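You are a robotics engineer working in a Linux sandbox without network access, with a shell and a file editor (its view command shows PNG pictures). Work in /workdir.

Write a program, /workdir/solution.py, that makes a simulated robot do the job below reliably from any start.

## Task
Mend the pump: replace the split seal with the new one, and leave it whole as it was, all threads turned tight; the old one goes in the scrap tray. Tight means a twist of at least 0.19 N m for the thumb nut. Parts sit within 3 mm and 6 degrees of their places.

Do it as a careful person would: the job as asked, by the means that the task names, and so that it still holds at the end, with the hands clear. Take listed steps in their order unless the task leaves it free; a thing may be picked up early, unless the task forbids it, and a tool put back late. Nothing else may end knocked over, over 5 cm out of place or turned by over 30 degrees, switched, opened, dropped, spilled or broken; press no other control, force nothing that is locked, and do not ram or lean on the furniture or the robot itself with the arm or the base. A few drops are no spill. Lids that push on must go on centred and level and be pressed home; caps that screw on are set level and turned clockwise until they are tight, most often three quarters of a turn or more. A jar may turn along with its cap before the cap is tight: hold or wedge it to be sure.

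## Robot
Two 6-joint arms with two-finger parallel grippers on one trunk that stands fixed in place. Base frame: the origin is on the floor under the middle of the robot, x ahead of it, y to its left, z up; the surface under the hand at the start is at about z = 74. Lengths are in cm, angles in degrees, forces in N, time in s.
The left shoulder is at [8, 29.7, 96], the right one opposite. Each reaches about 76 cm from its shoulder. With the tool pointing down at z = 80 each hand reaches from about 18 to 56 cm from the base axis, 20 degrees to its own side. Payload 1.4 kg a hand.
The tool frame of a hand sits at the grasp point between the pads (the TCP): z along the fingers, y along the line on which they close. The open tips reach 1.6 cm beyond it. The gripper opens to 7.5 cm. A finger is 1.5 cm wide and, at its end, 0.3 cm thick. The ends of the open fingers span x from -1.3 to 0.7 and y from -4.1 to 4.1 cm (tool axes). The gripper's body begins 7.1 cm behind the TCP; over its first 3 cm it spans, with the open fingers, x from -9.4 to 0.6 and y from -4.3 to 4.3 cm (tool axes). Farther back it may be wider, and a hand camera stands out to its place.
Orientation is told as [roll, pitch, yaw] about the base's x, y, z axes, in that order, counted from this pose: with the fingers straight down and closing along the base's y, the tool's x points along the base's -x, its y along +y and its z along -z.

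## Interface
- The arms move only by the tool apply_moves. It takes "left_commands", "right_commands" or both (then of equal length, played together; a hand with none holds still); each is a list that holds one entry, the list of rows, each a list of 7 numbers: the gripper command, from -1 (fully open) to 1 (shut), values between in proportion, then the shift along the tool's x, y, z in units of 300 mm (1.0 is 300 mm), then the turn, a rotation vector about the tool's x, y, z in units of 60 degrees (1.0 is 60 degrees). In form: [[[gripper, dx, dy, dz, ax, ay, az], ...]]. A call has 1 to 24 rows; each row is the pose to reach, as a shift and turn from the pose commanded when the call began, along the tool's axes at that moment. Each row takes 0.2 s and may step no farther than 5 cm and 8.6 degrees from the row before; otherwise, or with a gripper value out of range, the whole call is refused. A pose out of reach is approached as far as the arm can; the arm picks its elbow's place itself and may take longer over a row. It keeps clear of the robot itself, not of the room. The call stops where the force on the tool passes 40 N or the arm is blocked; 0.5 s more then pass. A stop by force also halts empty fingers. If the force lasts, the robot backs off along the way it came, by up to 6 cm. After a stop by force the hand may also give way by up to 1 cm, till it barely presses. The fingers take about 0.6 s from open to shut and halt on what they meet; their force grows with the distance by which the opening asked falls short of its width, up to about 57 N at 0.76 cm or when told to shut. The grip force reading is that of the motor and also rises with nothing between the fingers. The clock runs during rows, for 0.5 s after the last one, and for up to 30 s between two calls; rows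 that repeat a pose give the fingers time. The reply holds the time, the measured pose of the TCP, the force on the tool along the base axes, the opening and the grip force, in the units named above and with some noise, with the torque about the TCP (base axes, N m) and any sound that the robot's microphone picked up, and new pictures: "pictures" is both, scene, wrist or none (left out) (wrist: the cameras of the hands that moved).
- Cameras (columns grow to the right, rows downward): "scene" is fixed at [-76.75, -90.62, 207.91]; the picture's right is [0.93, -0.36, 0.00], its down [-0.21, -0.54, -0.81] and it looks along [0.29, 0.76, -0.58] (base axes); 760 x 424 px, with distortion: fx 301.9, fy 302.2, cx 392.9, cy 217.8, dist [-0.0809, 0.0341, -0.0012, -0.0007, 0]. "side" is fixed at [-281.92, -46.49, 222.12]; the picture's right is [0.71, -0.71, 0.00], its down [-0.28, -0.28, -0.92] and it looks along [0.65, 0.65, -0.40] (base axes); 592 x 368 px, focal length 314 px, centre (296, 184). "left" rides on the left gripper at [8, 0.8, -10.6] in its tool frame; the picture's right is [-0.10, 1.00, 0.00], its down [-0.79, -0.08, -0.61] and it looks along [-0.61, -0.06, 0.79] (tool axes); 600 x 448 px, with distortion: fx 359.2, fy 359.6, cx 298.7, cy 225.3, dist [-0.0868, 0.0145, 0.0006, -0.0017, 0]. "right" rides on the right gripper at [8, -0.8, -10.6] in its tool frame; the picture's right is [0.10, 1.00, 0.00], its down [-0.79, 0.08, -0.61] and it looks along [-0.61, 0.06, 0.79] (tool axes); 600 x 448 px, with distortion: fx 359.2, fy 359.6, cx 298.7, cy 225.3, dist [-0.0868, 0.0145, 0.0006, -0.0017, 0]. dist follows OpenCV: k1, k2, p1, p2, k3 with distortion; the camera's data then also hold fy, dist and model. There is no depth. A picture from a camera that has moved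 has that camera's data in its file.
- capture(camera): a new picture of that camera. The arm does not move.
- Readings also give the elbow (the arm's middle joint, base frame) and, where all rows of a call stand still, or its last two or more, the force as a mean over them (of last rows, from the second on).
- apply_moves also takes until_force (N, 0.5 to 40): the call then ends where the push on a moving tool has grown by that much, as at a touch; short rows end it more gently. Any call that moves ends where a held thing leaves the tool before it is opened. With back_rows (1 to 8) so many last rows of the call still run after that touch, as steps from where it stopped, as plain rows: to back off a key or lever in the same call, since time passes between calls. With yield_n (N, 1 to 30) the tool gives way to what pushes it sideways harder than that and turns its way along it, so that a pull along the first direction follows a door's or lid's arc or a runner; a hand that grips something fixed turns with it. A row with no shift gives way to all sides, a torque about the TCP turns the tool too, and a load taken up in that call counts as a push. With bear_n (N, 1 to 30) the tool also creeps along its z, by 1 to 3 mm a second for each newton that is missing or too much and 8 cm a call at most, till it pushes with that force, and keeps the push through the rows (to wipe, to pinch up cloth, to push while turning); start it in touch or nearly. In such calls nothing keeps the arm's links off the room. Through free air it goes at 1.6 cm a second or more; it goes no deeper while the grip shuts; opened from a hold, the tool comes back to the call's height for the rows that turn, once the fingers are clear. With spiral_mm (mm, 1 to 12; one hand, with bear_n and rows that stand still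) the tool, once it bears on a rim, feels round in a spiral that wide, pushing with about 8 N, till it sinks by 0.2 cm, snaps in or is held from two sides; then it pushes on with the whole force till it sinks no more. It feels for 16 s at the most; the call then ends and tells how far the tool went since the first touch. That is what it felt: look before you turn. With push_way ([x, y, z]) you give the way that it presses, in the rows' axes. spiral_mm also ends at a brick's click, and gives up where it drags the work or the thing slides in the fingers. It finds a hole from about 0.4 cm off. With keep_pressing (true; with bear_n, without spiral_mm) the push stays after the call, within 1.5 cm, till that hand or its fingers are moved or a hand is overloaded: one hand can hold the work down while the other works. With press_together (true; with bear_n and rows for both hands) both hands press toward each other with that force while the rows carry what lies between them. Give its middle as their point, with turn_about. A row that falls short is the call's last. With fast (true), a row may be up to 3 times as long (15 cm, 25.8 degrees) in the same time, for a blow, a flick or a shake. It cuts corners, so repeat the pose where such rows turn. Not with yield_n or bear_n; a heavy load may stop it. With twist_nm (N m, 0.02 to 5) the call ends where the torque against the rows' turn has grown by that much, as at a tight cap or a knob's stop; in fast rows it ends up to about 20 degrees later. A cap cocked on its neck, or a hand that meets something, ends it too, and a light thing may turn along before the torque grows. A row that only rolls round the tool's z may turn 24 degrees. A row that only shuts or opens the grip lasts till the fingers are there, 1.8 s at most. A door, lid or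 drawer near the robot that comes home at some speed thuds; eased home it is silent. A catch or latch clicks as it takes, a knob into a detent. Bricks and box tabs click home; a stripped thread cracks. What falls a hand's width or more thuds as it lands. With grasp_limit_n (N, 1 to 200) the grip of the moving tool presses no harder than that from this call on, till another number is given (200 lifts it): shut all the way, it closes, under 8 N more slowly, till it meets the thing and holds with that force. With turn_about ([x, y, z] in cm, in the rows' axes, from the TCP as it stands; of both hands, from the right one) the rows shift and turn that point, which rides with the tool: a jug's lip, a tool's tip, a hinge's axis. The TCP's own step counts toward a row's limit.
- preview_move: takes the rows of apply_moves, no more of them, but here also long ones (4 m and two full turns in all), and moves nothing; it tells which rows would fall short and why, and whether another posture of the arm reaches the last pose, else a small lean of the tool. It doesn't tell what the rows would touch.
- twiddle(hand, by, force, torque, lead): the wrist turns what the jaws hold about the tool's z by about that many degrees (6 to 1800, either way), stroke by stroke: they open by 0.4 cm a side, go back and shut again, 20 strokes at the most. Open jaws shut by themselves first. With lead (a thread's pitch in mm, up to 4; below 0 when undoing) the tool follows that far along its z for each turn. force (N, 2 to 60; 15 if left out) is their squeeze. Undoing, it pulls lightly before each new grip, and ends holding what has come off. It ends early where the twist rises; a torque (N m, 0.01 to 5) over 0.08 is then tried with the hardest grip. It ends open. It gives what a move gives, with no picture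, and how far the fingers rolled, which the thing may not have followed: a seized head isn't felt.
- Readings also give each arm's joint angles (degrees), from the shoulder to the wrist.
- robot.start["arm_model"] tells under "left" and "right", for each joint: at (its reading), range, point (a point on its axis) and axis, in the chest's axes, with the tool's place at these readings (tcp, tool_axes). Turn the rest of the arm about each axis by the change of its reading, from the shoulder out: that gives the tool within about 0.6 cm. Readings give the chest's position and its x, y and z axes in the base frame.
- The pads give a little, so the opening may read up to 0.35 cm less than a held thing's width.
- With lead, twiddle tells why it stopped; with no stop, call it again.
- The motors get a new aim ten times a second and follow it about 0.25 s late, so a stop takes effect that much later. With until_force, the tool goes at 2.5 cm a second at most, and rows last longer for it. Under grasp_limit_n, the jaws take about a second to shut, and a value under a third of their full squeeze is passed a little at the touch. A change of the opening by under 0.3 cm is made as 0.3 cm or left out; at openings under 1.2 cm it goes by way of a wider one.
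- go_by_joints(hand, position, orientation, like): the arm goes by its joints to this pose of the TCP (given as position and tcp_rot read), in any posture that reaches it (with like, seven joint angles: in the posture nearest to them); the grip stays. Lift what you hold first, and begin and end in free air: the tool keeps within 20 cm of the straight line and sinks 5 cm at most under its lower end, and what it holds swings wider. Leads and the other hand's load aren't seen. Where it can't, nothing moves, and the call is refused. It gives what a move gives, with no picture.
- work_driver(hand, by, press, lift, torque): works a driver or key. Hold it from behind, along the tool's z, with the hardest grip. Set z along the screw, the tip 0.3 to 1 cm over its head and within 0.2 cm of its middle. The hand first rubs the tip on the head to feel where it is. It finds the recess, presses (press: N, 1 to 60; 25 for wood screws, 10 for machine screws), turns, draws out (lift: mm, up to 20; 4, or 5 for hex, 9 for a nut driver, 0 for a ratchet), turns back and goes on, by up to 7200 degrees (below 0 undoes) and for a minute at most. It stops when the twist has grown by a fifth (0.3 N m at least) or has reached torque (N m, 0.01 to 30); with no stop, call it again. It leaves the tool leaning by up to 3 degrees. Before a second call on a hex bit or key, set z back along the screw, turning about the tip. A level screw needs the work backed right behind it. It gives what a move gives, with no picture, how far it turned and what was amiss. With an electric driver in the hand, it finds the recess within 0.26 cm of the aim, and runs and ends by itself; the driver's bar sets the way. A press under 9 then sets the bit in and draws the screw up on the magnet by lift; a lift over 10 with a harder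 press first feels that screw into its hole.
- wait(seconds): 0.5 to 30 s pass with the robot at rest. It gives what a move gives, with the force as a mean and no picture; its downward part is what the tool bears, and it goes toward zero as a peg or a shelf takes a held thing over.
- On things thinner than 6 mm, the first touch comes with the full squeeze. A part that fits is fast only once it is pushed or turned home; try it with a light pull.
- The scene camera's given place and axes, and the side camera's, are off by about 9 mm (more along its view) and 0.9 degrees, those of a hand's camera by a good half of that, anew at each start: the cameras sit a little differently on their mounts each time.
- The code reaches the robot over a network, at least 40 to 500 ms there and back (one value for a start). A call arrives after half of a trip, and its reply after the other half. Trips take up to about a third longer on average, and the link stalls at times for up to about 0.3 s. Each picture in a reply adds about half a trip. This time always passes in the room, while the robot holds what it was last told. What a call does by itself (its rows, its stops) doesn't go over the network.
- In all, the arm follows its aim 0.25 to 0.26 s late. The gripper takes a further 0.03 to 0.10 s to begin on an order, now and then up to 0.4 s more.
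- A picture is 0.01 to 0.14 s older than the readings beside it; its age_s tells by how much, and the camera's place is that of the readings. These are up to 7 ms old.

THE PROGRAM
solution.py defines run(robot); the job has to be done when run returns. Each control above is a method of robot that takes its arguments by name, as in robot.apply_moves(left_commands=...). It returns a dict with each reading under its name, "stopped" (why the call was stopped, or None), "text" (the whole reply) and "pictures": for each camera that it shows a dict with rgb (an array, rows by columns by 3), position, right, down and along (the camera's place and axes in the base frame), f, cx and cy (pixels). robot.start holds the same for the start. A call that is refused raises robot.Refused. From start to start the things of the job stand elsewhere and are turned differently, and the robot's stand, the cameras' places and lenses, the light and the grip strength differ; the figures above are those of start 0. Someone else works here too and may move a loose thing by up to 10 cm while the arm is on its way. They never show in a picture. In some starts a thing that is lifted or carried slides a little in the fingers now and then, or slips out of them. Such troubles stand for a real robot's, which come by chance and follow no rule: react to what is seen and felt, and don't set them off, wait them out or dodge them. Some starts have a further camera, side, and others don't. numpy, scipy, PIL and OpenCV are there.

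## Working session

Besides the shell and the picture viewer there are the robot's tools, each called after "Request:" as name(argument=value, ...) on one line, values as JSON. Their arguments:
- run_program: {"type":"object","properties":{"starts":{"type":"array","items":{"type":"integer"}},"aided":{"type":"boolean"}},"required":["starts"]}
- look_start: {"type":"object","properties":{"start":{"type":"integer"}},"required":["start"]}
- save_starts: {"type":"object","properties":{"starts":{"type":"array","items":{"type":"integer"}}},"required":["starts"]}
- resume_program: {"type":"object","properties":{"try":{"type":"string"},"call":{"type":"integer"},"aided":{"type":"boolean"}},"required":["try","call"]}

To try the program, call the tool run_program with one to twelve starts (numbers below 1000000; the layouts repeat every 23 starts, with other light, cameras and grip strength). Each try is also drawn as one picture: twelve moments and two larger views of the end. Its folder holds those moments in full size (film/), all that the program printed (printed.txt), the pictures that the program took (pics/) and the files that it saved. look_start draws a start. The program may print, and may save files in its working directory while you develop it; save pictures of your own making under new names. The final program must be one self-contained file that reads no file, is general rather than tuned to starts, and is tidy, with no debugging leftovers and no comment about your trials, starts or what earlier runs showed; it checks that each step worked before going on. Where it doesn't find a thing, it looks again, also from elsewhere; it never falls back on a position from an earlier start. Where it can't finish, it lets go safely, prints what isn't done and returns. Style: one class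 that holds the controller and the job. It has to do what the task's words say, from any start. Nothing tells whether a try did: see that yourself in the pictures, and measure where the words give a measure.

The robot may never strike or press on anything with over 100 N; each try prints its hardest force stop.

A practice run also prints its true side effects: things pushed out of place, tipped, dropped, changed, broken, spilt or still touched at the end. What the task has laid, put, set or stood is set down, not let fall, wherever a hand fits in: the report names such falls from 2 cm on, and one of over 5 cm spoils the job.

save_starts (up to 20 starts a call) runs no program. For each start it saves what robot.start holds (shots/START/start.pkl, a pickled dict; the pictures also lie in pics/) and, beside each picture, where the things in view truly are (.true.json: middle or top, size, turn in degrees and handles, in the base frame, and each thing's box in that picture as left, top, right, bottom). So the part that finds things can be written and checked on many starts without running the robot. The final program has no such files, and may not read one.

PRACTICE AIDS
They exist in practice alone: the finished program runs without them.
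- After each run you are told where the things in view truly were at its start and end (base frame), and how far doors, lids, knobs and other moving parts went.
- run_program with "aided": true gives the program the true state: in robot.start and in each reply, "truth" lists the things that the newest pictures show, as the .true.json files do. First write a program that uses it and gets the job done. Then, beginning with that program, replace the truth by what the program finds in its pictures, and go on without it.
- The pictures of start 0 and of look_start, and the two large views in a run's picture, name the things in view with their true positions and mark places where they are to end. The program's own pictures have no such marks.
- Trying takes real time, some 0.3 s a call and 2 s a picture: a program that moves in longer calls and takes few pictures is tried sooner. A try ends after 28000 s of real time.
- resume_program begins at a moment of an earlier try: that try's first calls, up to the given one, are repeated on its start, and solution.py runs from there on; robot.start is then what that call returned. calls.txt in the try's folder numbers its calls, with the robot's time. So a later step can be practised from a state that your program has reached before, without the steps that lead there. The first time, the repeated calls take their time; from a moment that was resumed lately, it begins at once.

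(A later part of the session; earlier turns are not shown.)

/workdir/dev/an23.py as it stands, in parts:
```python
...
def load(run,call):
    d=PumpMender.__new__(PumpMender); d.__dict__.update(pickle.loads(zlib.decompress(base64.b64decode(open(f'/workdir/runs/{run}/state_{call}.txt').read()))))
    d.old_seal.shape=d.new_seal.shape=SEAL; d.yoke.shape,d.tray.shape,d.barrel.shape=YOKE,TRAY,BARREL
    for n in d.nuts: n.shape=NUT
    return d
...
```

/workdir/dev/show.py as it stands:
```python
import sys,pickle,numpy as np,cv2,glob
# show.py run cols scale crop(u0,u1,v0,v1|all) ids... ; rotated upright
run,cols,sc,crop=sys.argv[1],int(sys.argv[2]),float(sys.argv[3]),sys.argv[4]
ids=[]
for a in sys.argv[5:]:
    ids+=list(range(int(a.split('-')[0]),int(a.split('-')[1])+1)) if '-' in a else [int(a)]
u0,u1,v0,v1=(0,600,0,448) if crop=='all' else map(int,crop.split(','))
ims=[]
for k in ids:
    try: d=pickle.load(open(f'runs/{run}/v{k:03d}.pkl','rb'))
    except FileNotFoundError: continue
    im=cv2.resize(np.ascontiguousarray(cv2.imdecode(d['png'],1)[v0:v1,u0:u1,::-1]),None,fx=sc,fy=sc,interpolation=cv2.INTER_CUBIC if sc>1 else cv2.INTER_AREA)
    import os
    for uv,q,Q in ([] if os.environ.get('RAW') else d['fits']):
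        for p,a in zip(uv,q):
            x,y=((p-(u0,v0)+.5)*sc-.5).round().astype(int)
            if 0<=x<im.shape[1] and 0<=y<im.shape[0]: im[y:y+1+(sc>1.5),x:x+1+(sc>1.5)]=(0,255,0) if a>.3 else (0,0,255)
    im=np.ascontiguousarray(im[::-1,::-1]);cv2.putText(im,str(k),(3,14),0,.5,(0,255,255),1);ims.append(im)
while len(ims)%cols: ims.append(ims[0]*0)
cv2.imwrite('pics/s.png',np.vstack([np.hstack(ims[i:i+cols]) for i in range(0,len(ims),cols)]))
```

```bash
cd /workdir && python3 dev/show.py 055_start36 4 0.7 all 181 182 183 184 && cp pics/s.png pics/a.png && python3 dev/show.py 055_start47 4 0.7 all 187 188 189 190 && python3 -c "
import cv2,numpy as np
cv2.imwrite('pics/s.png',np.vstack([cv2.imread('pics/a.png'),cv2.imread('pics/s.png')]))" && python3 - <<'E'
import pickle
for r,ks in (('055_start36',range(181,186)),('055_start47',range(187,192))):
    for k in ks:
        m=pickle.load(open(f'/workdir/runs/{r}/v{k:03d}.pkl','rb'))['meta']
        print(r,k,m['call'],m['width'],[(t['centre'],t['tilt']) for t in m['truth'] if 'split' in t['name']])
E
grep -B14 '>> old seal: hand -> tray' runs/055_start36/log.txt | grep -v truth | cut -c1-120 | tail -7
```

```text
055_start36 181 494 4.83 [([36.5, 8.0, 77.6], 0)]
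055_start36 182 496 4.82 [([53.6, -11.4, 80.7], 1)]
055_start36 183 498 4.8 [([53.7, -11.4, 75.7], 0)]
055_start36 184 499 4.8 [([53.7, -11.4, 75.7], 0)]
055_start36 185 502 6.01 [([53.7, -11.4, 75.7], 0)]
055_start47 187 527 4.86 [([33.3, 0.6, 77.6], 1)]
055_start47 188 529 4.83 [([48.5, -15.8, 75.7], 0)]
055_start47 189 531 4.83 [([48.5, -15.8, 75.7], 0)]
055_start47 190 532 4.83 [([48.5, -15.8, 75.7], 0)]
055_start47 191 535 6.03 [([48.5, -15.8, 75.7], 0)]
    locate old seal -7.49 -7.92 -0.11 -0.13 -0.21 25.77 0.8 143 Fz 0.3 w 7.5 v178 r0.53/486
    locate old seal -7.5 -7.92 -0.09 -0.12 -0.21 25.77 0.78 140 Fz 1.3 w 7.5 v179 r0.54/459
    pick -0.1 0.1 -1.45 Fz 1.3 w 7.5 v179 r0.54/459
    locate old seal -7.52 -7.94 -0.06 -0.2 -0.27 25.77 0.76 138 Fz 4.7 w 7.5 v180 r0.53/427
    pick -0.04 0.1 -0.11 Fz 4.7 w 7.5 v180 r0.53/427
    held -7.43 -8.07 2.31 -0.4 0.1 36.74 0.77 Fz -3.4 w 4.83 v181 r0.52/245
>> old seal: hand -> tray call 494 t 969.7 right
```

View /workdir/pics/s.png

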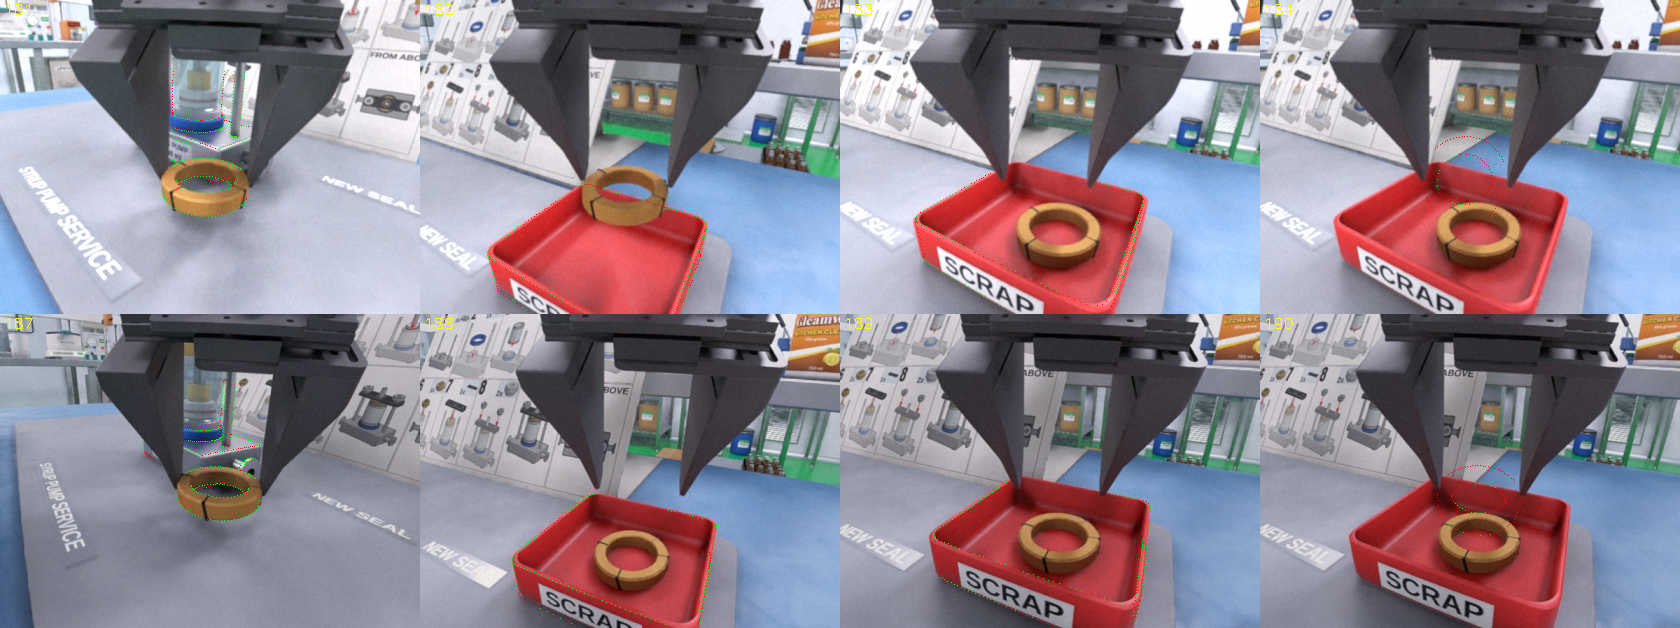

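```bash
cd /workdir; wc -l dev/p1_geom.py dev/p2_ctl.py dev/p3_job.py; cat dev/p1_geom.py
```

```text
  528 dev/p1_geom.py
  550 dev/p2_ctl.py
  651 dev/p3_job.py
 1729 total
"""Replaces the split seal of a dosing pump.

Lengths are in cm and angles in degrees. Poses are 4x4 matrices, and unless said otherwise they are
given in the bench frame: its origin lies on the service board under the pump's axis, z points up, y runs
along the yoke and x away from the robot.
"""
from contextlib import suppress
from itertools import islice, product
from types import SimpleNamespace as Record

import cv2
import numpy as np
from numpy.linalg import inv, norm
from scipy.linalg import block_diag
from scipy.ndimage import maximum_filter1d
from scipy.spatial.transform import Rotation


# ---------------------------------------------------------------- poses

def frame(position=(0, 0, 0), axes=None):
    pose = np.eye(4)
    pose[:3, 3] = position
    if axes is not None:
        pose[:3, :3] = axes
    return pose


def rot(vector):
    return Rotation.from_rotvec(vector, degrees=True).as_matrix()


def attitude(yaw, tilt, roll=0.0):
    """Tool axes with the fingers raised from straight down by tilt, toward the heading yaw."""
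    return Rotation.from_euler('xyz', [roll, -tilt, yaw], degrees=True).as_matrix() @ np.diag([-1.0, 1.0, -1.0])


def carry(pose, points):
    return np.asarray(points) @ pose[:3, :3].T + pose[:3, 3]


def nudged(pose, step):
    """The pose shifted by step[:3] and turned about its own origin by step[3:]."""
    return frame(pose[:3, 3] + step[:3], rot(step[3:]) @ pose[:3, :3])


def gap(to, start):
    """The step that nudges start onto to."""
    turn = Rotation.from_matrix(to[:3, :3] @ start[:3, :3].T).as_rotvec(degrees=True)
    return np.r_[to[:3, 3] - start[:3, 3], turn]


def heading(pose):
    return np.degrees(np.arctan2(-pose[1, 0], -pose[0, 0]))


def between(start, end, share):
    """A tool pose on the way from start to end; the hand turns by the front, as its wrist requires."""
    turn = np.r_[end[:3, 3] - start[:3, 3], 0, 0, heading(end) - heading(start)]
    rest = gap(nudged(end, -turn), start)
    return nudged(nudged(start, share * rest), share * turn)


def raised(pose, height):
    return frame((0, 0, height)) @ pose


def spread(*sigmas):
    return np.diag(np.square(sigmas).astype(float))


def lever(offset, axes=np.eye(3)):
    """The matrix that makes of a step in given axes about one point the step about a point offset from it."""
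    matrix = np.eye(6)
    matrix[:3, 3:] = np.radians(np.cross(np.eye(3), offset)).T
    return matrix @ np.kron(np.eye(2), axes)


def lean(pose):
    return np.degrees(np.arccos(min(pose[2, 2], 1)))


def yaw_of(pose):
    """How far a part that looks the same from both ends is turned."""
    return (np.degrees(np.arctan2(pose[1, 0], pose[0, 0])) + 90) % 180 - 90


def ahead(yaw):
    return rot((0, 0, yaw))[:, 0]


# ---------------------------------------------------------------- arm kinematics

JOINTS = [0, 1, 3, 4, 5, 6]
STIFFNESS = np.array([1.4, 1.4, 1.4, 0.175, 0.175, 0.175])  # N m a degree
# The usual errors of the joints' readings; the last column tilts the hand and leaves the fingertips in place.
JOINT_ERRORS = np.c_[np.diag([0.8, 0.5, 0.5, 1.2, 2, 2.5]), (0, 1.8, -2.2, 3, 0, 0)]


def forward(chain, angles):
    """The tool's pose and its Jacobian (cm and degrees a degree), in the base frame."""
    moved, axes, points = np.eye(4), [], []
    for axis, point, turn in zip(chain.axes, chain.points, Rotation.from_rotvec(
            chain.axes * (angles - chain.at)[:, None], degrees=True).as_matrix()):
        axes.append(moved[:3, :3] @ axis)
        points.append(carry(moved, point))
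        moved = moved @ frame(point - turn @ point, turn)
    tool = moved @ chain.tool
    return tool, np.c_[np.radians(np.cross(axes, tool[:3, 3] - points)), axes].T


def dead_band(chain, angles):
    """How far each joint's command has to lead before it moves; the shoulder's grows with the arm's reach."""
    tool, _ = forward(chain, angles)
    reach = norm((carry(tool, (-4, 0, -14)) - chain.points[0])[:2])
    return np.array([0.22, max(0.35, 0.027 * reach - 0.25), 0.58, 0.6, 0.55, 0.4])


def inverse(chain, pose, seed, margin=0.0):
    """The joint angles that come nearest to a pose in the base frame, and the step by which they miss it."""
    def assess(angles):
        tool, jacobian = forward(chain, angles)
        return angles, gap(pose, tool) * weight, jacobian * weight[:, None]

    low, high = chain.range[:, 0] + margin, chain.range[:, 1] - margin
    weight, damping = np.array([1, 1, 1, 0.1, 0.1, 0.1]), 1e-4
    angles, miss, jacobian = assess(np.clip(seed, low, high))
    for _ in range(40):
        if norm(miss) < 0.002 or damping > 1:
            break
        pull = jacobian.T @ miss
        usable = jacobian * np.where(pull < 0, angles > low, angles < high)
        step = np.linalg.solve(usable.T @ usable + damping * np.eye(6), usable.T @ miss)
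        trial = assess(np.clip(angles + step * 20 / max(20, np.abs(step).max()), low, high))
        if norm(trial[1]) < norm(miss) - 1e-4:
            (angles, miss, jacobian), damping = trial, max(damping / 4, 1e-5)
        else:
            damping *= 10
    return angles, miss / weight


# ---------------------------------------------------------------- shapes

def prism(radius, low, high, half=(0, 0), hole=0.0, at=None, rims=(0, 1), bevel=0.0):
    """An upright cylinder or, with half, a box whose corners are rounded; rims lists the ends that show."""
    return Record(radius=radius, ends=(low, high), half=np.array(half, float), hole=hole,
                  at=np.eye(4) if at is None else at, rims=rims, bevel=bevel)


def segment(start, end):
    """Edge samples along a line. A sample is a row of six: a point and the edge's direction there."""
    start, way = np.array(start, float), np.subtract(end, start)
    count = max(2, round(norm(way) / 0.25))
    return np.c_[start + (np.arange(count)[:, None] + 0.5) / count * way, np.tile(way / norm(way), (count, 1))]


def polyline(points):
    return np.vstack([segment(a, b) for a, b in zip(points, points[1:])])


def contour(radius, height, half=(0, 0)):
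    """Edge samples anticlockwise round a circle or a rounded box."""
    count = 4 * max(2, round(radius * 8))
    angle = (np.arange(count) + 0.5) * 2 * np.pi / count
    (hx, hy), cos, sin = half, np.cos(angle), np.sin(angle)
    edges = [np.c_[radius * cos + np.sign(cos) * hx, radius * sin + np.sign(sin) * hy,
                   np.full(count, height), -sin, cos, np.zeros(count)][:count if radius > 0.3 else 0]]
    for side in (-1, 1) if hy else ():
        x, y = side * (hx + radius), side * (hy + radius)
        edges += [segment((x, -side * hy, height), (x, side * hy, height)),
                  segment((side * hx, y, height), (-side * hx, y, height))]
    return np.vstack(edges)


def silhouette(edges, solid, eye, facing):
    """Moves the samples of a contour to where a bevelled wall stands out; it faces outward (1) or inward (-1)."""
    (low, high), bevel = solid.ends, solid.bevel
    normals, toward = facing * np.c_[edges[:, 4], -edges[:, 3]], eye - edges[:, :3]
    corner = np.digitize(np.degrees(np.arctan2(toward[:, 2], (toward[:, :2] * normals).sum(1))), (45, 90, 135))
    places = edges[:, :2] - normals * np.array([bevel, 0, 0, bevel])[corner, None]
    edges = np.c_[places, np.array([low, low + bevel, high - bevel, high])[corner], edges[:, 3:]]
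    return edges[np.isin(corner // 2, solid.rims)]


def outline(solid, eye):
    """The edge samples of a prism seen from eye: its rims and the two sides of its silhouette."""
    eye, (hx, hy), radius, top = carry(inv(solid.at), eye), solid.half, solid.radius, solid.ends[1]
    if solid.bevel:
        edges = [silhouette(contour(radius, top, solid.half), solid, eye, 1),
                 silhouette(contour(solid.hole, top), solid, eye, -1)]
    else:
        edges = [contour(radius, solid.ends[k], solid.half) for k in solid.rims] + [contour(solid.hole, top)]
    eye = eye[:2]
    corners = np.array([(hx, hy), (hx, -hy), (-hx, hy), (-hx, -hy)]) - eye
    distance = np.maximum(norm(corners, axis=1), radius + 0.01)
    for side in (-1, 1) if solid.ends[1] - solid.ends[0] > 0.2 else ():
        bearing = np.arctan2(corners[:, 1], corners[:, 0]) + side * np.arcsin(radius / distance)
        k = np.argmax(side * np.sin(bearing - np.arctan2(-eye[1], -eye[0])))
        x, y = eye + np.sqrt(distance[k] ** 2 - radius ** 2) * np.array([np.cos(bearing[k]), np.sin(bearing[k])])
        edges.append(segment((x, y, solid.ends[0] + solid.bevel), (x, y, top - solid.bevel)))
    return carry_edges(solid.at, np.vstack(edges))


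def carry_edges(pose, edges):
    return np.c_[carry(pose, edges[:, :3]), edges[:, 3:] @ pose[:3, :3].T]


def placed(shape, pose):
    return [Record(**{**vars(solid), 'at': pose @ solid.at}) for solid in shape]


def hidden(points, eye, solid):
    """Which of the points the prism hides from eye."""
    into = inv(solid.at)
    start = carry(into, points)
    ray = carry(into, eye) - start + 1e-9
    half = solid.half + solid.radius * (0.7 if solid.half[1] else 1) - 0.02
    a, b = (np.r_[-half, solid.ends[0] + 0.02] - start) / ray, (np.r_[half, solid.ends[1] - 0.02] - start) / ray
    enter, leave = np.maximum(np.minimum(a, b).max(1), 0), np.minimum(np.maximum(a, b).min(1), 1)

    def off_axis(share):
        return norm(start[:, :2] + share[:, None] * ray[:, :2], axis=1)

    blocked = (enter < leave) & (np.maximum(off_axis(enter), off_axis(leave)) > solid.hole + solid.bevel + 0.02)
    if solid.half[1]:
        return blocked
    nearest = -(start[:, :2] * ray[:, :2]).sum(1) / (ray[:, :2] ** 2).sum(1)
    return blocked & (off_axis(np.clip(nearest, enter, np.maximum(enter, leave))) < solid.radius - solid.bevel - 0.02)


def seen_edges(shape, eye, others=()):
    edges = np.vstack([outline(solid, eye) for solid in shape])
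    for solid in [*shape, *others]:
        edges = edges[~hidden(edges[:, :3], eye, solid)]
    return edges


BOARD = np.array([16.0, 34.0])  # from the pump to the board's edges; the leaflet rises behind the far one
TABLE = np.array([(-27, -40), (22, 62)])  # the corners of the open space in which a lost part may lie
STUD_Y, STUD_TOP = 4.5, 14.0
BLOCK = [prism(0.1, 0.3, 3.18, (3.4, 5.5)), prism(1.75, 3.2, 5.0, rims=(1,), bevel=0.15),
         prism(0.01, -0.03, 0.0, (1.0, 3.0), at=frame((-3.61, 0, 1.7), rot((0, -90, 0))), rims=(1,))]
for _side in (-1, 1):
    _port = frame((0, 0, 1.75), rot((-90 * _side, 0, 0)))
    BLOCK += [prism(0.39, 3.2, STUD_TOP, at=frame((0, _side * STUD_Y, 0)), bevel=0.13),
              prism(0.4, 4.99, 5.0, at=frame((0, _side * 0.75, 0)), rims=(1,)),
              prism(0.58, 5.7, 7.45, at=_port, rims=()), prism(1.22, 7.45, 7.78, at=_port)]
SEAL = [prism(2.6, 0, 1.0, hole=1.8, bevel=0.1)]
YOKE = [prism(0.8, 0, 1.0, (0.9, 5.1), bevel=0.08), prism(1.15, 0.99, 1.0, rims=(1,)),
        *(prism(0.43, 0.99, 1.0, at=frame((0, y, 0)), rims=(1,)) for y in (-STUD_Y, STUD_Y))]
NUT = [prism(0.9, 0, 0.5, rims=(0,)), prism(1.35, 0.5, 1.6, bevel=0.1), prism(0.41, 1.59, 1.6, rims=(1,))]
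TRAY = [prism(0.8, 0, 2.8, (4.2, 4.7))]
BARREL = [prism(2.29, 0, 6.4), prism(2.28, 6.4, 7.4), prism(1.05, 7.4, 8.2, rims=()),  # cylinder, guide bush
          prism(0.6, 8.2, 11.2, rims=(1,), bevel=0.2)]  # the piston's rod


def footprint(shape):
    return np.vstack([carry(solid.at, contour(solid.radius, solid.ends[0], solid.half)[::3, :3]) for solid in shape])


def distances(points, solid):
    """How far the points are beside the prism, and how far above it."""
    reach = np.abs(solid.at[:3, :3]) @ np.r_[solid.half + solid.radius, np.ptp(solid.ends) / 2]
    middle = carry(solid.at, (0, 0, np.mean(solid.ends)))
    if solid.at[2, 2] > 0.9:
        aside = norm(np.maximum(np.abs(carry(inv(solid.at), points)[:, :2]) - solid.half, 0), axis=1) - solid.radius
    else:
        aside = norm(np.maximum(np.abs(points - middle)[:, :2] - reach[:2], 0), axis=1)
    return aside, points[:, 2] - middle[2] - reach[2]


def clearance(points, shape):
    """How near the points come to a shape when they are lowered straight from above."""
    return min(np.maximum(*distances(points, solid)).min() for solid in shape)


def shortfall(points, shape, room):
    """How far the points have to rise to pass a shape with some room."""
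    spaces = (distances(points, solid) for solid in shape)
    return max(np.max(room - above[aside < room], initial=0) for aside, above in spaces)


def ground(point):
    """The height of what lies under a point: the board, or the table round it."""
    return 0.0 if all(np.abs(point[:2]) < BOARD) else -0.8


# The two edges of a finger that show against the background, in the tool frame with the jaws shut.
FINGER_INNER = np.array([(0.55, 0.02, 1.58), (-0.35, 0.02, 1.58), (-0.95, 0.02, 1.12), (-1.49, 0.03, 0.57),
                         (-2.41, 0.06, -0.55), (-3.35, 0.115, -1.66), (-4.6, 0.2, -3.0)])
FINGER_OUTER = np.array([(0.62, 0.3, 1.42), (0.62, 0.54, 0.11), (0.62, 0.72, -0.92), (0.62, 0.9, -1.47),
                         (0.62, 1.28, -2.38), (0.62, 1.76, -3.53), (0.62, 2.18, -4.51), (0.55, 2.41, -5.04)])
FINGER_ROOT = np.array([(0.45, 2.55, -5.5), (0.5, 2.6, -7.5), (0.5, 0, -8), (-7, 0, -5.5)])


def fingers(points, width):
    return [(points + (0, width / 2, 0)) * (1, side, 1) for side in (-1, 1)]


def hand_points(width):
    """Points on the underside of the fingers, the gripper's body, the wrist and the camera."""
    rim = polyline(np.vstack([FINGER_OUTER[::-1], FINGER_INNER, [(-8.8, 0, -5.3)]]))[::2, :3] * (1, 0, 1)
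    thickness = np.interp(rim[:, 2], (-5.3, -2, 0, 1.6), (2.5, 1.1, 0.55, 0.3))
    finger = np.vstack([rim + np.outer(thickness * share, (0, 1, 0)) for share in (0, 0.5, 1)])
    body = [(x, y, -6.3) for x in np.linspace(-9.4, 0.6, 9) for y in np.linspace(-4.3, 4.3, 8)]
    camera = [(x, y, -10.6 + 0.77 * (x - 8)) for x in np.linspace(6, 10, 5) for y in np.linspace(-3, 3, 6)]
    strut = segment((0.6, 0, -10), (6, 0, -11))[::4, :3]
    return np.vstack([*fingers(finger, width), body, camera, strut, contour(5, -14)[::6, :3] - (4.4, 0, 0)])


# ---------------------------------------------------------------- pictures

# Hue, its tolerance and the least saturation, on OpenCV's scales.
COLOURS = {'orange': (15, 10, 85), 'blue': (109, 10, 160), 'red': (177, 8, 120)}


def picture_pose(picture):
    axes = Rotation.from_matrix(np.c_[picture['right'], picture['down'], picture['along']])
    return frame(picture['position'], axes.as_matrix())


def make_view(picture):
    """A picture with its lens and its colour gradients; free marks the pixels that may be used."""
    smooth = cv2.GaussianBlur(24 * np.sqrt(picture['rgb'].astype(np.float32) + 20), (0, 0), 0.9)
    free = np.zeros(smooth.shape[:2], np.float32)
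    free[3:-3, 3:-3] = 1
    return Record(rgb=picture['rgb'], focal=np.array([picture['f'], picture.get('fy', picture['f'])]),
                  centre=np.array([picture['cx'], picture['cy']]), dist=picture.get('dist', np.zeros(5)), free=free,
                  du=cv2.Sobel(smooth, -1, 1, 0) / 8, dv=cv2.Sobel(smooth, -1, 0, 1) / 8)


def project(view, points):
    """Pixels of points given in the camera's frame."""
    x, y = np.moveaxis(np.clip(points[..., :2] / np.maximum(points[..., 2:], 0.5), -1.4, 1.4), -1, 0)
    k1, k2, p1, p2, k3 = view.dist
    r = x * x + y * y
    gain = 1 + r * (k1 + r * (k2 + r * k3))
    bent = [x * gain + 2 * p1 * x * y + p2 * (r + 2 * x * x), y * gain + p1 * (r + 2 * y * y) + 2 * p2 * x * y]
    return np.stack(bent, -1) * view.focal + view.centre


def sample(image, pixels):
    pixels = pixels.astype(np.float32)
    return cv2.remap(image, pixels[..., 0], pixels[..., 1], cv2.INTER_LINEAR)


def project_edges(view, pose, edges):
    """The pixels of edge samples and the edges' normals there."""
    pixels = project(view, carry(pose, edges[:, :3]))
    along = project(view, carry(pose, edges[:, :3] + 0.01 * edges[:, 3:])) - pixels
    return pixels, along[:, ::-1] * (-1, 1) / (norm(along, axis=1)[:, None] + 1e-9)


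def edge_strength(view, pixels, normals):
    """The contrast across each edge (rows) at each of the pixels tried for it (columns)."""
    du, dv = sample(view.du, pixels), sample(view.dv, pixels)
    nu, nv = normals.astype(np.float32).T[:, :, None, None]
    return np.sqrt(np.maximum(((du * nu + dv * nv) ** 2 - 2 * (du * nv - dv * nu) ** 2).mean(-1), 0))


def match_edges(view, pixels, normals, blur):
    """For each sample the offset along its normal to the edges nearby, its weight, and how well it matches."""
    steps = np.arange(-3 * blur - 1, 3 * blur + 1.01, 0.5)
    strength = edge_strength(view, pixels[:, None] + steps[:, None] * normals[:, None], normals)
    before, here, after = strength[:, :-2], strength[:, 1:-1], strength[:, 2:]
    peak = (here > before) & (here >= after)
    offset = steps[1:-1] + peak * 0.25 * (before - after) / np.minimum(before - 2 * here + after, -1e-6)
    votes = peak * here ** 2 / (here ** 2 + 16) * np.exp(-0.5 * (offset / blur) ** 2)
    total = votes.sum(1)
    weight = np.minimum(total, 1) * total / (total + 0.15)
    return (votes * offset).sum(1) / (total + 1e-9), weight, votes.max(1)


def scan_edges(view, pose, edges, reach):
    """A square of shifts up to reach pixels, and for each how well the shifted edges match the picture."""
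    steps = np.arange(-reach, reach + 1, 1.5)
    shifts = np.stack(np.meshgrid(steps, steps), -1).reshape(-1, 2)
    pixels, normals = project_edges(view, pose, edges[::1 + len(edges) // 400])
    strength = edge_strength(view, pixels[:, None] + shifts, normals) ** 2
    return shifts, cv2.GaussianBlur((strength / (strength + 25)).mean(0).reshape(len(steps), -1), (0, 0), 0.8)


def unmasked(view, pose, edges):
    if not len(edges):
        return edges
    return edges[sample(view.free, project(view, carry(pose, edges[None, :, :3])))[0] > 0.99]


def on_one_line(edges):
    """Which pairs of samples lie on the same straight edge."""
    turns, jumps = np.diff(edges[:, 3:], axis=0), np.cross(np.diff(edges[:, :3], axis=0), edges[1:, 3:])
    line = np.r_[0, np.cumsum(norm(turns, axis=1) + norm(jumps, axis=1) > 1e-4)]
    return (line[:, None] == line).astype(float)


def fit_edges(view, edges_from, place, prior, trust=lambda step: 1.0):
    """Fits a model to a picture.

    place(step) is the model's pose in the camera's frame, for a step of six with the covariance prior, and
    edges_from(eye) gives its edge samples. Returns the step, its covariance and its quality: the share of
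    edges found, times trust(step). Glints shift a straight edge as a whole, so its samples share an error.
    """
    def linearise(step):
        pose = place(step)
        edges = unmasked(view, pose, edges_from(inv(pose)[:3, 3]))
        if len(edges) < 12:
            return edges, None
        pixels = project(view, carry(pose, edges[:, :3]))
        moved = [project(view, carry(place(step + 0.01 * unit), edges[:, :3])) for unit in np.eye(6)]
        return edges, 100 * (np.stack(moved, -1) - pixels[..., None])

    def refine(step):
        for blur in (3.0, 2.0, 1.4, 1.0):
            if blur > 1.2 * reach and blur > 1.5:
                continue
            edges, flow = linearise(step)
            if flow is None:
                return nothing
            together = on_one_line(edges)
            for _ in range(3):
                pixels, normals = project_edges(view, place(step), edges)
                offset, weight, quality = match_edges(view, pixels, normals, blur)
                slope = np.einsum('ij,ijk->ik', normals, flow)
                weight = weight / (blur ** 2 * (1 + len(edges) / 150))
                pull = slope.T * weight
                pull = pull - pull @ together * weight / (0.5 + together @ weight)
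                cov = inv(pull @ slope + stiffness)
                step = step + cov @ (pull @ offset - stiffness @ step)
        quality = quality.mean() * trust(step)
        merit = quality - 0.15 * (step @ stiffness @ step) / np.sqrt(len(edges))
        return Record(step=step, cov=cov, quality=quality, merit=merit, count=len(edges))

    stiffness, nothing = inv(prior), Record(step=np.zeros(6), cov=prior, quality=0.0, merit=-1.0, count=0)
    edges, flow = linearise(np.zeros(6))
    if flow is None:
        return nothing
    flow = flow.mean(0)
    scatter = flow @ prior @ flow.T + 0.5 * np.eye(2)
    reach = min(np.sqrt(scatter.diagonal().max()), 16)
    shifts, score = scan_edges(view, place(np.zeros(6)), edges, 3 * reach)
    score -= 0.003 * np.einsum('ij,jk,ik->i', shifts, inv(scatter), shifts).reshape(score.shape)
    peaks = np.flatnonzero(score >= cv2.dilate(score, np.ones((3, 3))))
    starts = shifts[peaks[np.argsort(-score.ravel()[peaks])[:3]]] @ (prior @ flow.T @ inv(scatter)).T
    return max(map(refine, [np.zeros(6), *starts]), key=lambda fit: fit.merit)


def fit_mount(view, mount, width):
    """The camera's true pose in the tool frame, from the fingers that it shows, and the share of edges found."""
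    edges = np.vstack([polyline(line) for edge in (FINGER_INNER, FINGER_OUTER) for line in fingers(edge, width)])
    fits = []
    for depth in (0, -0.6, 0.6, -1.2, 1.2):
        guess = mount @ frame((0, 0, depth))
        fit = fit_edges(view, lambda eye: edges, lambda step: inv(nudged(guess, step)), spread(*[0.45] * 6))
        fits.append((nudged(guess, fit.step), fit.quality))
    return max(fits, key=lambda fit: fit[1])


def mask_hand(view, mount, width):
    hand = np.zeros(view.free.shape, np.uint8)
    for finger in fingers(np.vstack([FINGER_INNER[::-1], FINGER_OUTER, FINGER_ROOT]), width):
        cv2.fillPoly(hand, [project(view, carry(inv(mount), finger)).round().astype(np.int32)], 1)
    body = project(view, carry(inv(mount), [(0.7, y, -6.2) for y in (-8, -4, 0, 4, 8)]))
    cv2.fillPoly(hand, [np.vstack([body, body[::-1] + (0, 999)]).round().astype(np.int32)], 1)
    view.free[cv2.dilate(hand, np.ones((9, 9), np.uint8)) > 0] = 0


def rays(view, pixels):
    """Directions in the camera's frame for pixels."""
    flat = cv2.undistortPoints(np.reshape((pixels - view.centre) / view.focal, (-1, 1, 2)), np.eye(3), view.dist)
    return np.c_[flat[:, 0], np.ones(len(flat))]


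def on_level(view, pixels, height):
    """Where the rays through pixels meet a level plane."""
    ways = rays(view, pixels) @ view.pose[:3, :3].T
    return view.pose[:3, 3] + ways * ((height - view.pose[2, 3]) / np.minimum(ways[:, 2:], -0.05))


def colour_mask(view, colour, strictness=1.0):
    hue, saturation, value = cv2.split(cv2.cvtColor(cv2.GaussianBlur(view.rgb, (0, 0), 1), cv2.COLOR_RGB2HSV))
    middle, width, least = COLOURS[colour]
    off = np.abs((hue.astype(int) - middle + 90) % 180 - 90)
    return (off <= width) & (saturation >= strictness * least) & (value > 35)


def blobs(view, colour, least=20):
    """The pixels of each patch of a colour."""
    count, labels = cv2.connectedComponents((colour_mask(view, colour) & (view.free > 0)).astype(np.uint8))
    sizes = np.bincount(labels.ravel(), minlength=count)
    return [np.argwhere(labels == k)[:, ::-1].astype(float) for k in range(1, count) if sizes[k] >= least]


def colour_share(view, colour, points):
    """The share of the points that show a colour, of those that the hand leaves free."""
    if not len(points):
        return 0.0
    pixels = project(view, carry(inv(view.pose), points))[None]
    free = sample(view.free, pixels) > 0.99
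    return (sample(colour_mask(view, colour, 0.75).astype(np.float32), pixels) * free).sum() / max(free.sum(), 1)


def places_by_colour(view, colour, height, yaws):
    """Poses on the board or the table for a thing that has a colour at some height."""
    poses = []
    for patch in sorted(blobs(view, colour), key=len)[-4:]:
        points = on_level(view, patch, height + ground(on_level(view, patch, height).mean(0)))
        poses += [frame((points.min(0) + points.max(0)) / 2 - (0, 0, height), rot((0, 0, yaw))) for yaw in yaws]
    return poses


def places_by_edges(view, shape, yaws, others):
    """The few poses on the board or the table, near the camera, at which a shape's edges match best."""
    eye, scored = view.pose[:3, 3], []
    for x, y in product(*(range(low, high, 3) for low, high in TABLE.T)):
        level = ground((x, y))
        foot = carry(inv(view.pose), (x, y, level))
        if norm(eye[:2] - (x, y)) > 40 or norm(foot[:2]) > foot[2]:
            continue
        for yaw in yaws:
            pose = frame((x, y, level), rot((0, 0, yaw)))
            seen = inv(view.pose) @ pose
            edges = seen_edges(shape, carry(inv(pose), eye), placed(others, inv(pose)))
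            free = unmasked(view, seen, edges)
            if len(free) > max(25, 0.6 * len(edges)):
                shifts, score = scan_edges(view, seen, free, 1.6 * view.focal[0] / foot[2])
                pose[:3, 3] = on_level(view, project(view, foot) + shifts[score.argmax()], level)[0]
                scored.append((score.max(), pose))
    return [pose for _, pose in sorted(scored, key=lambda entry: -entry[0])[:8]]
```

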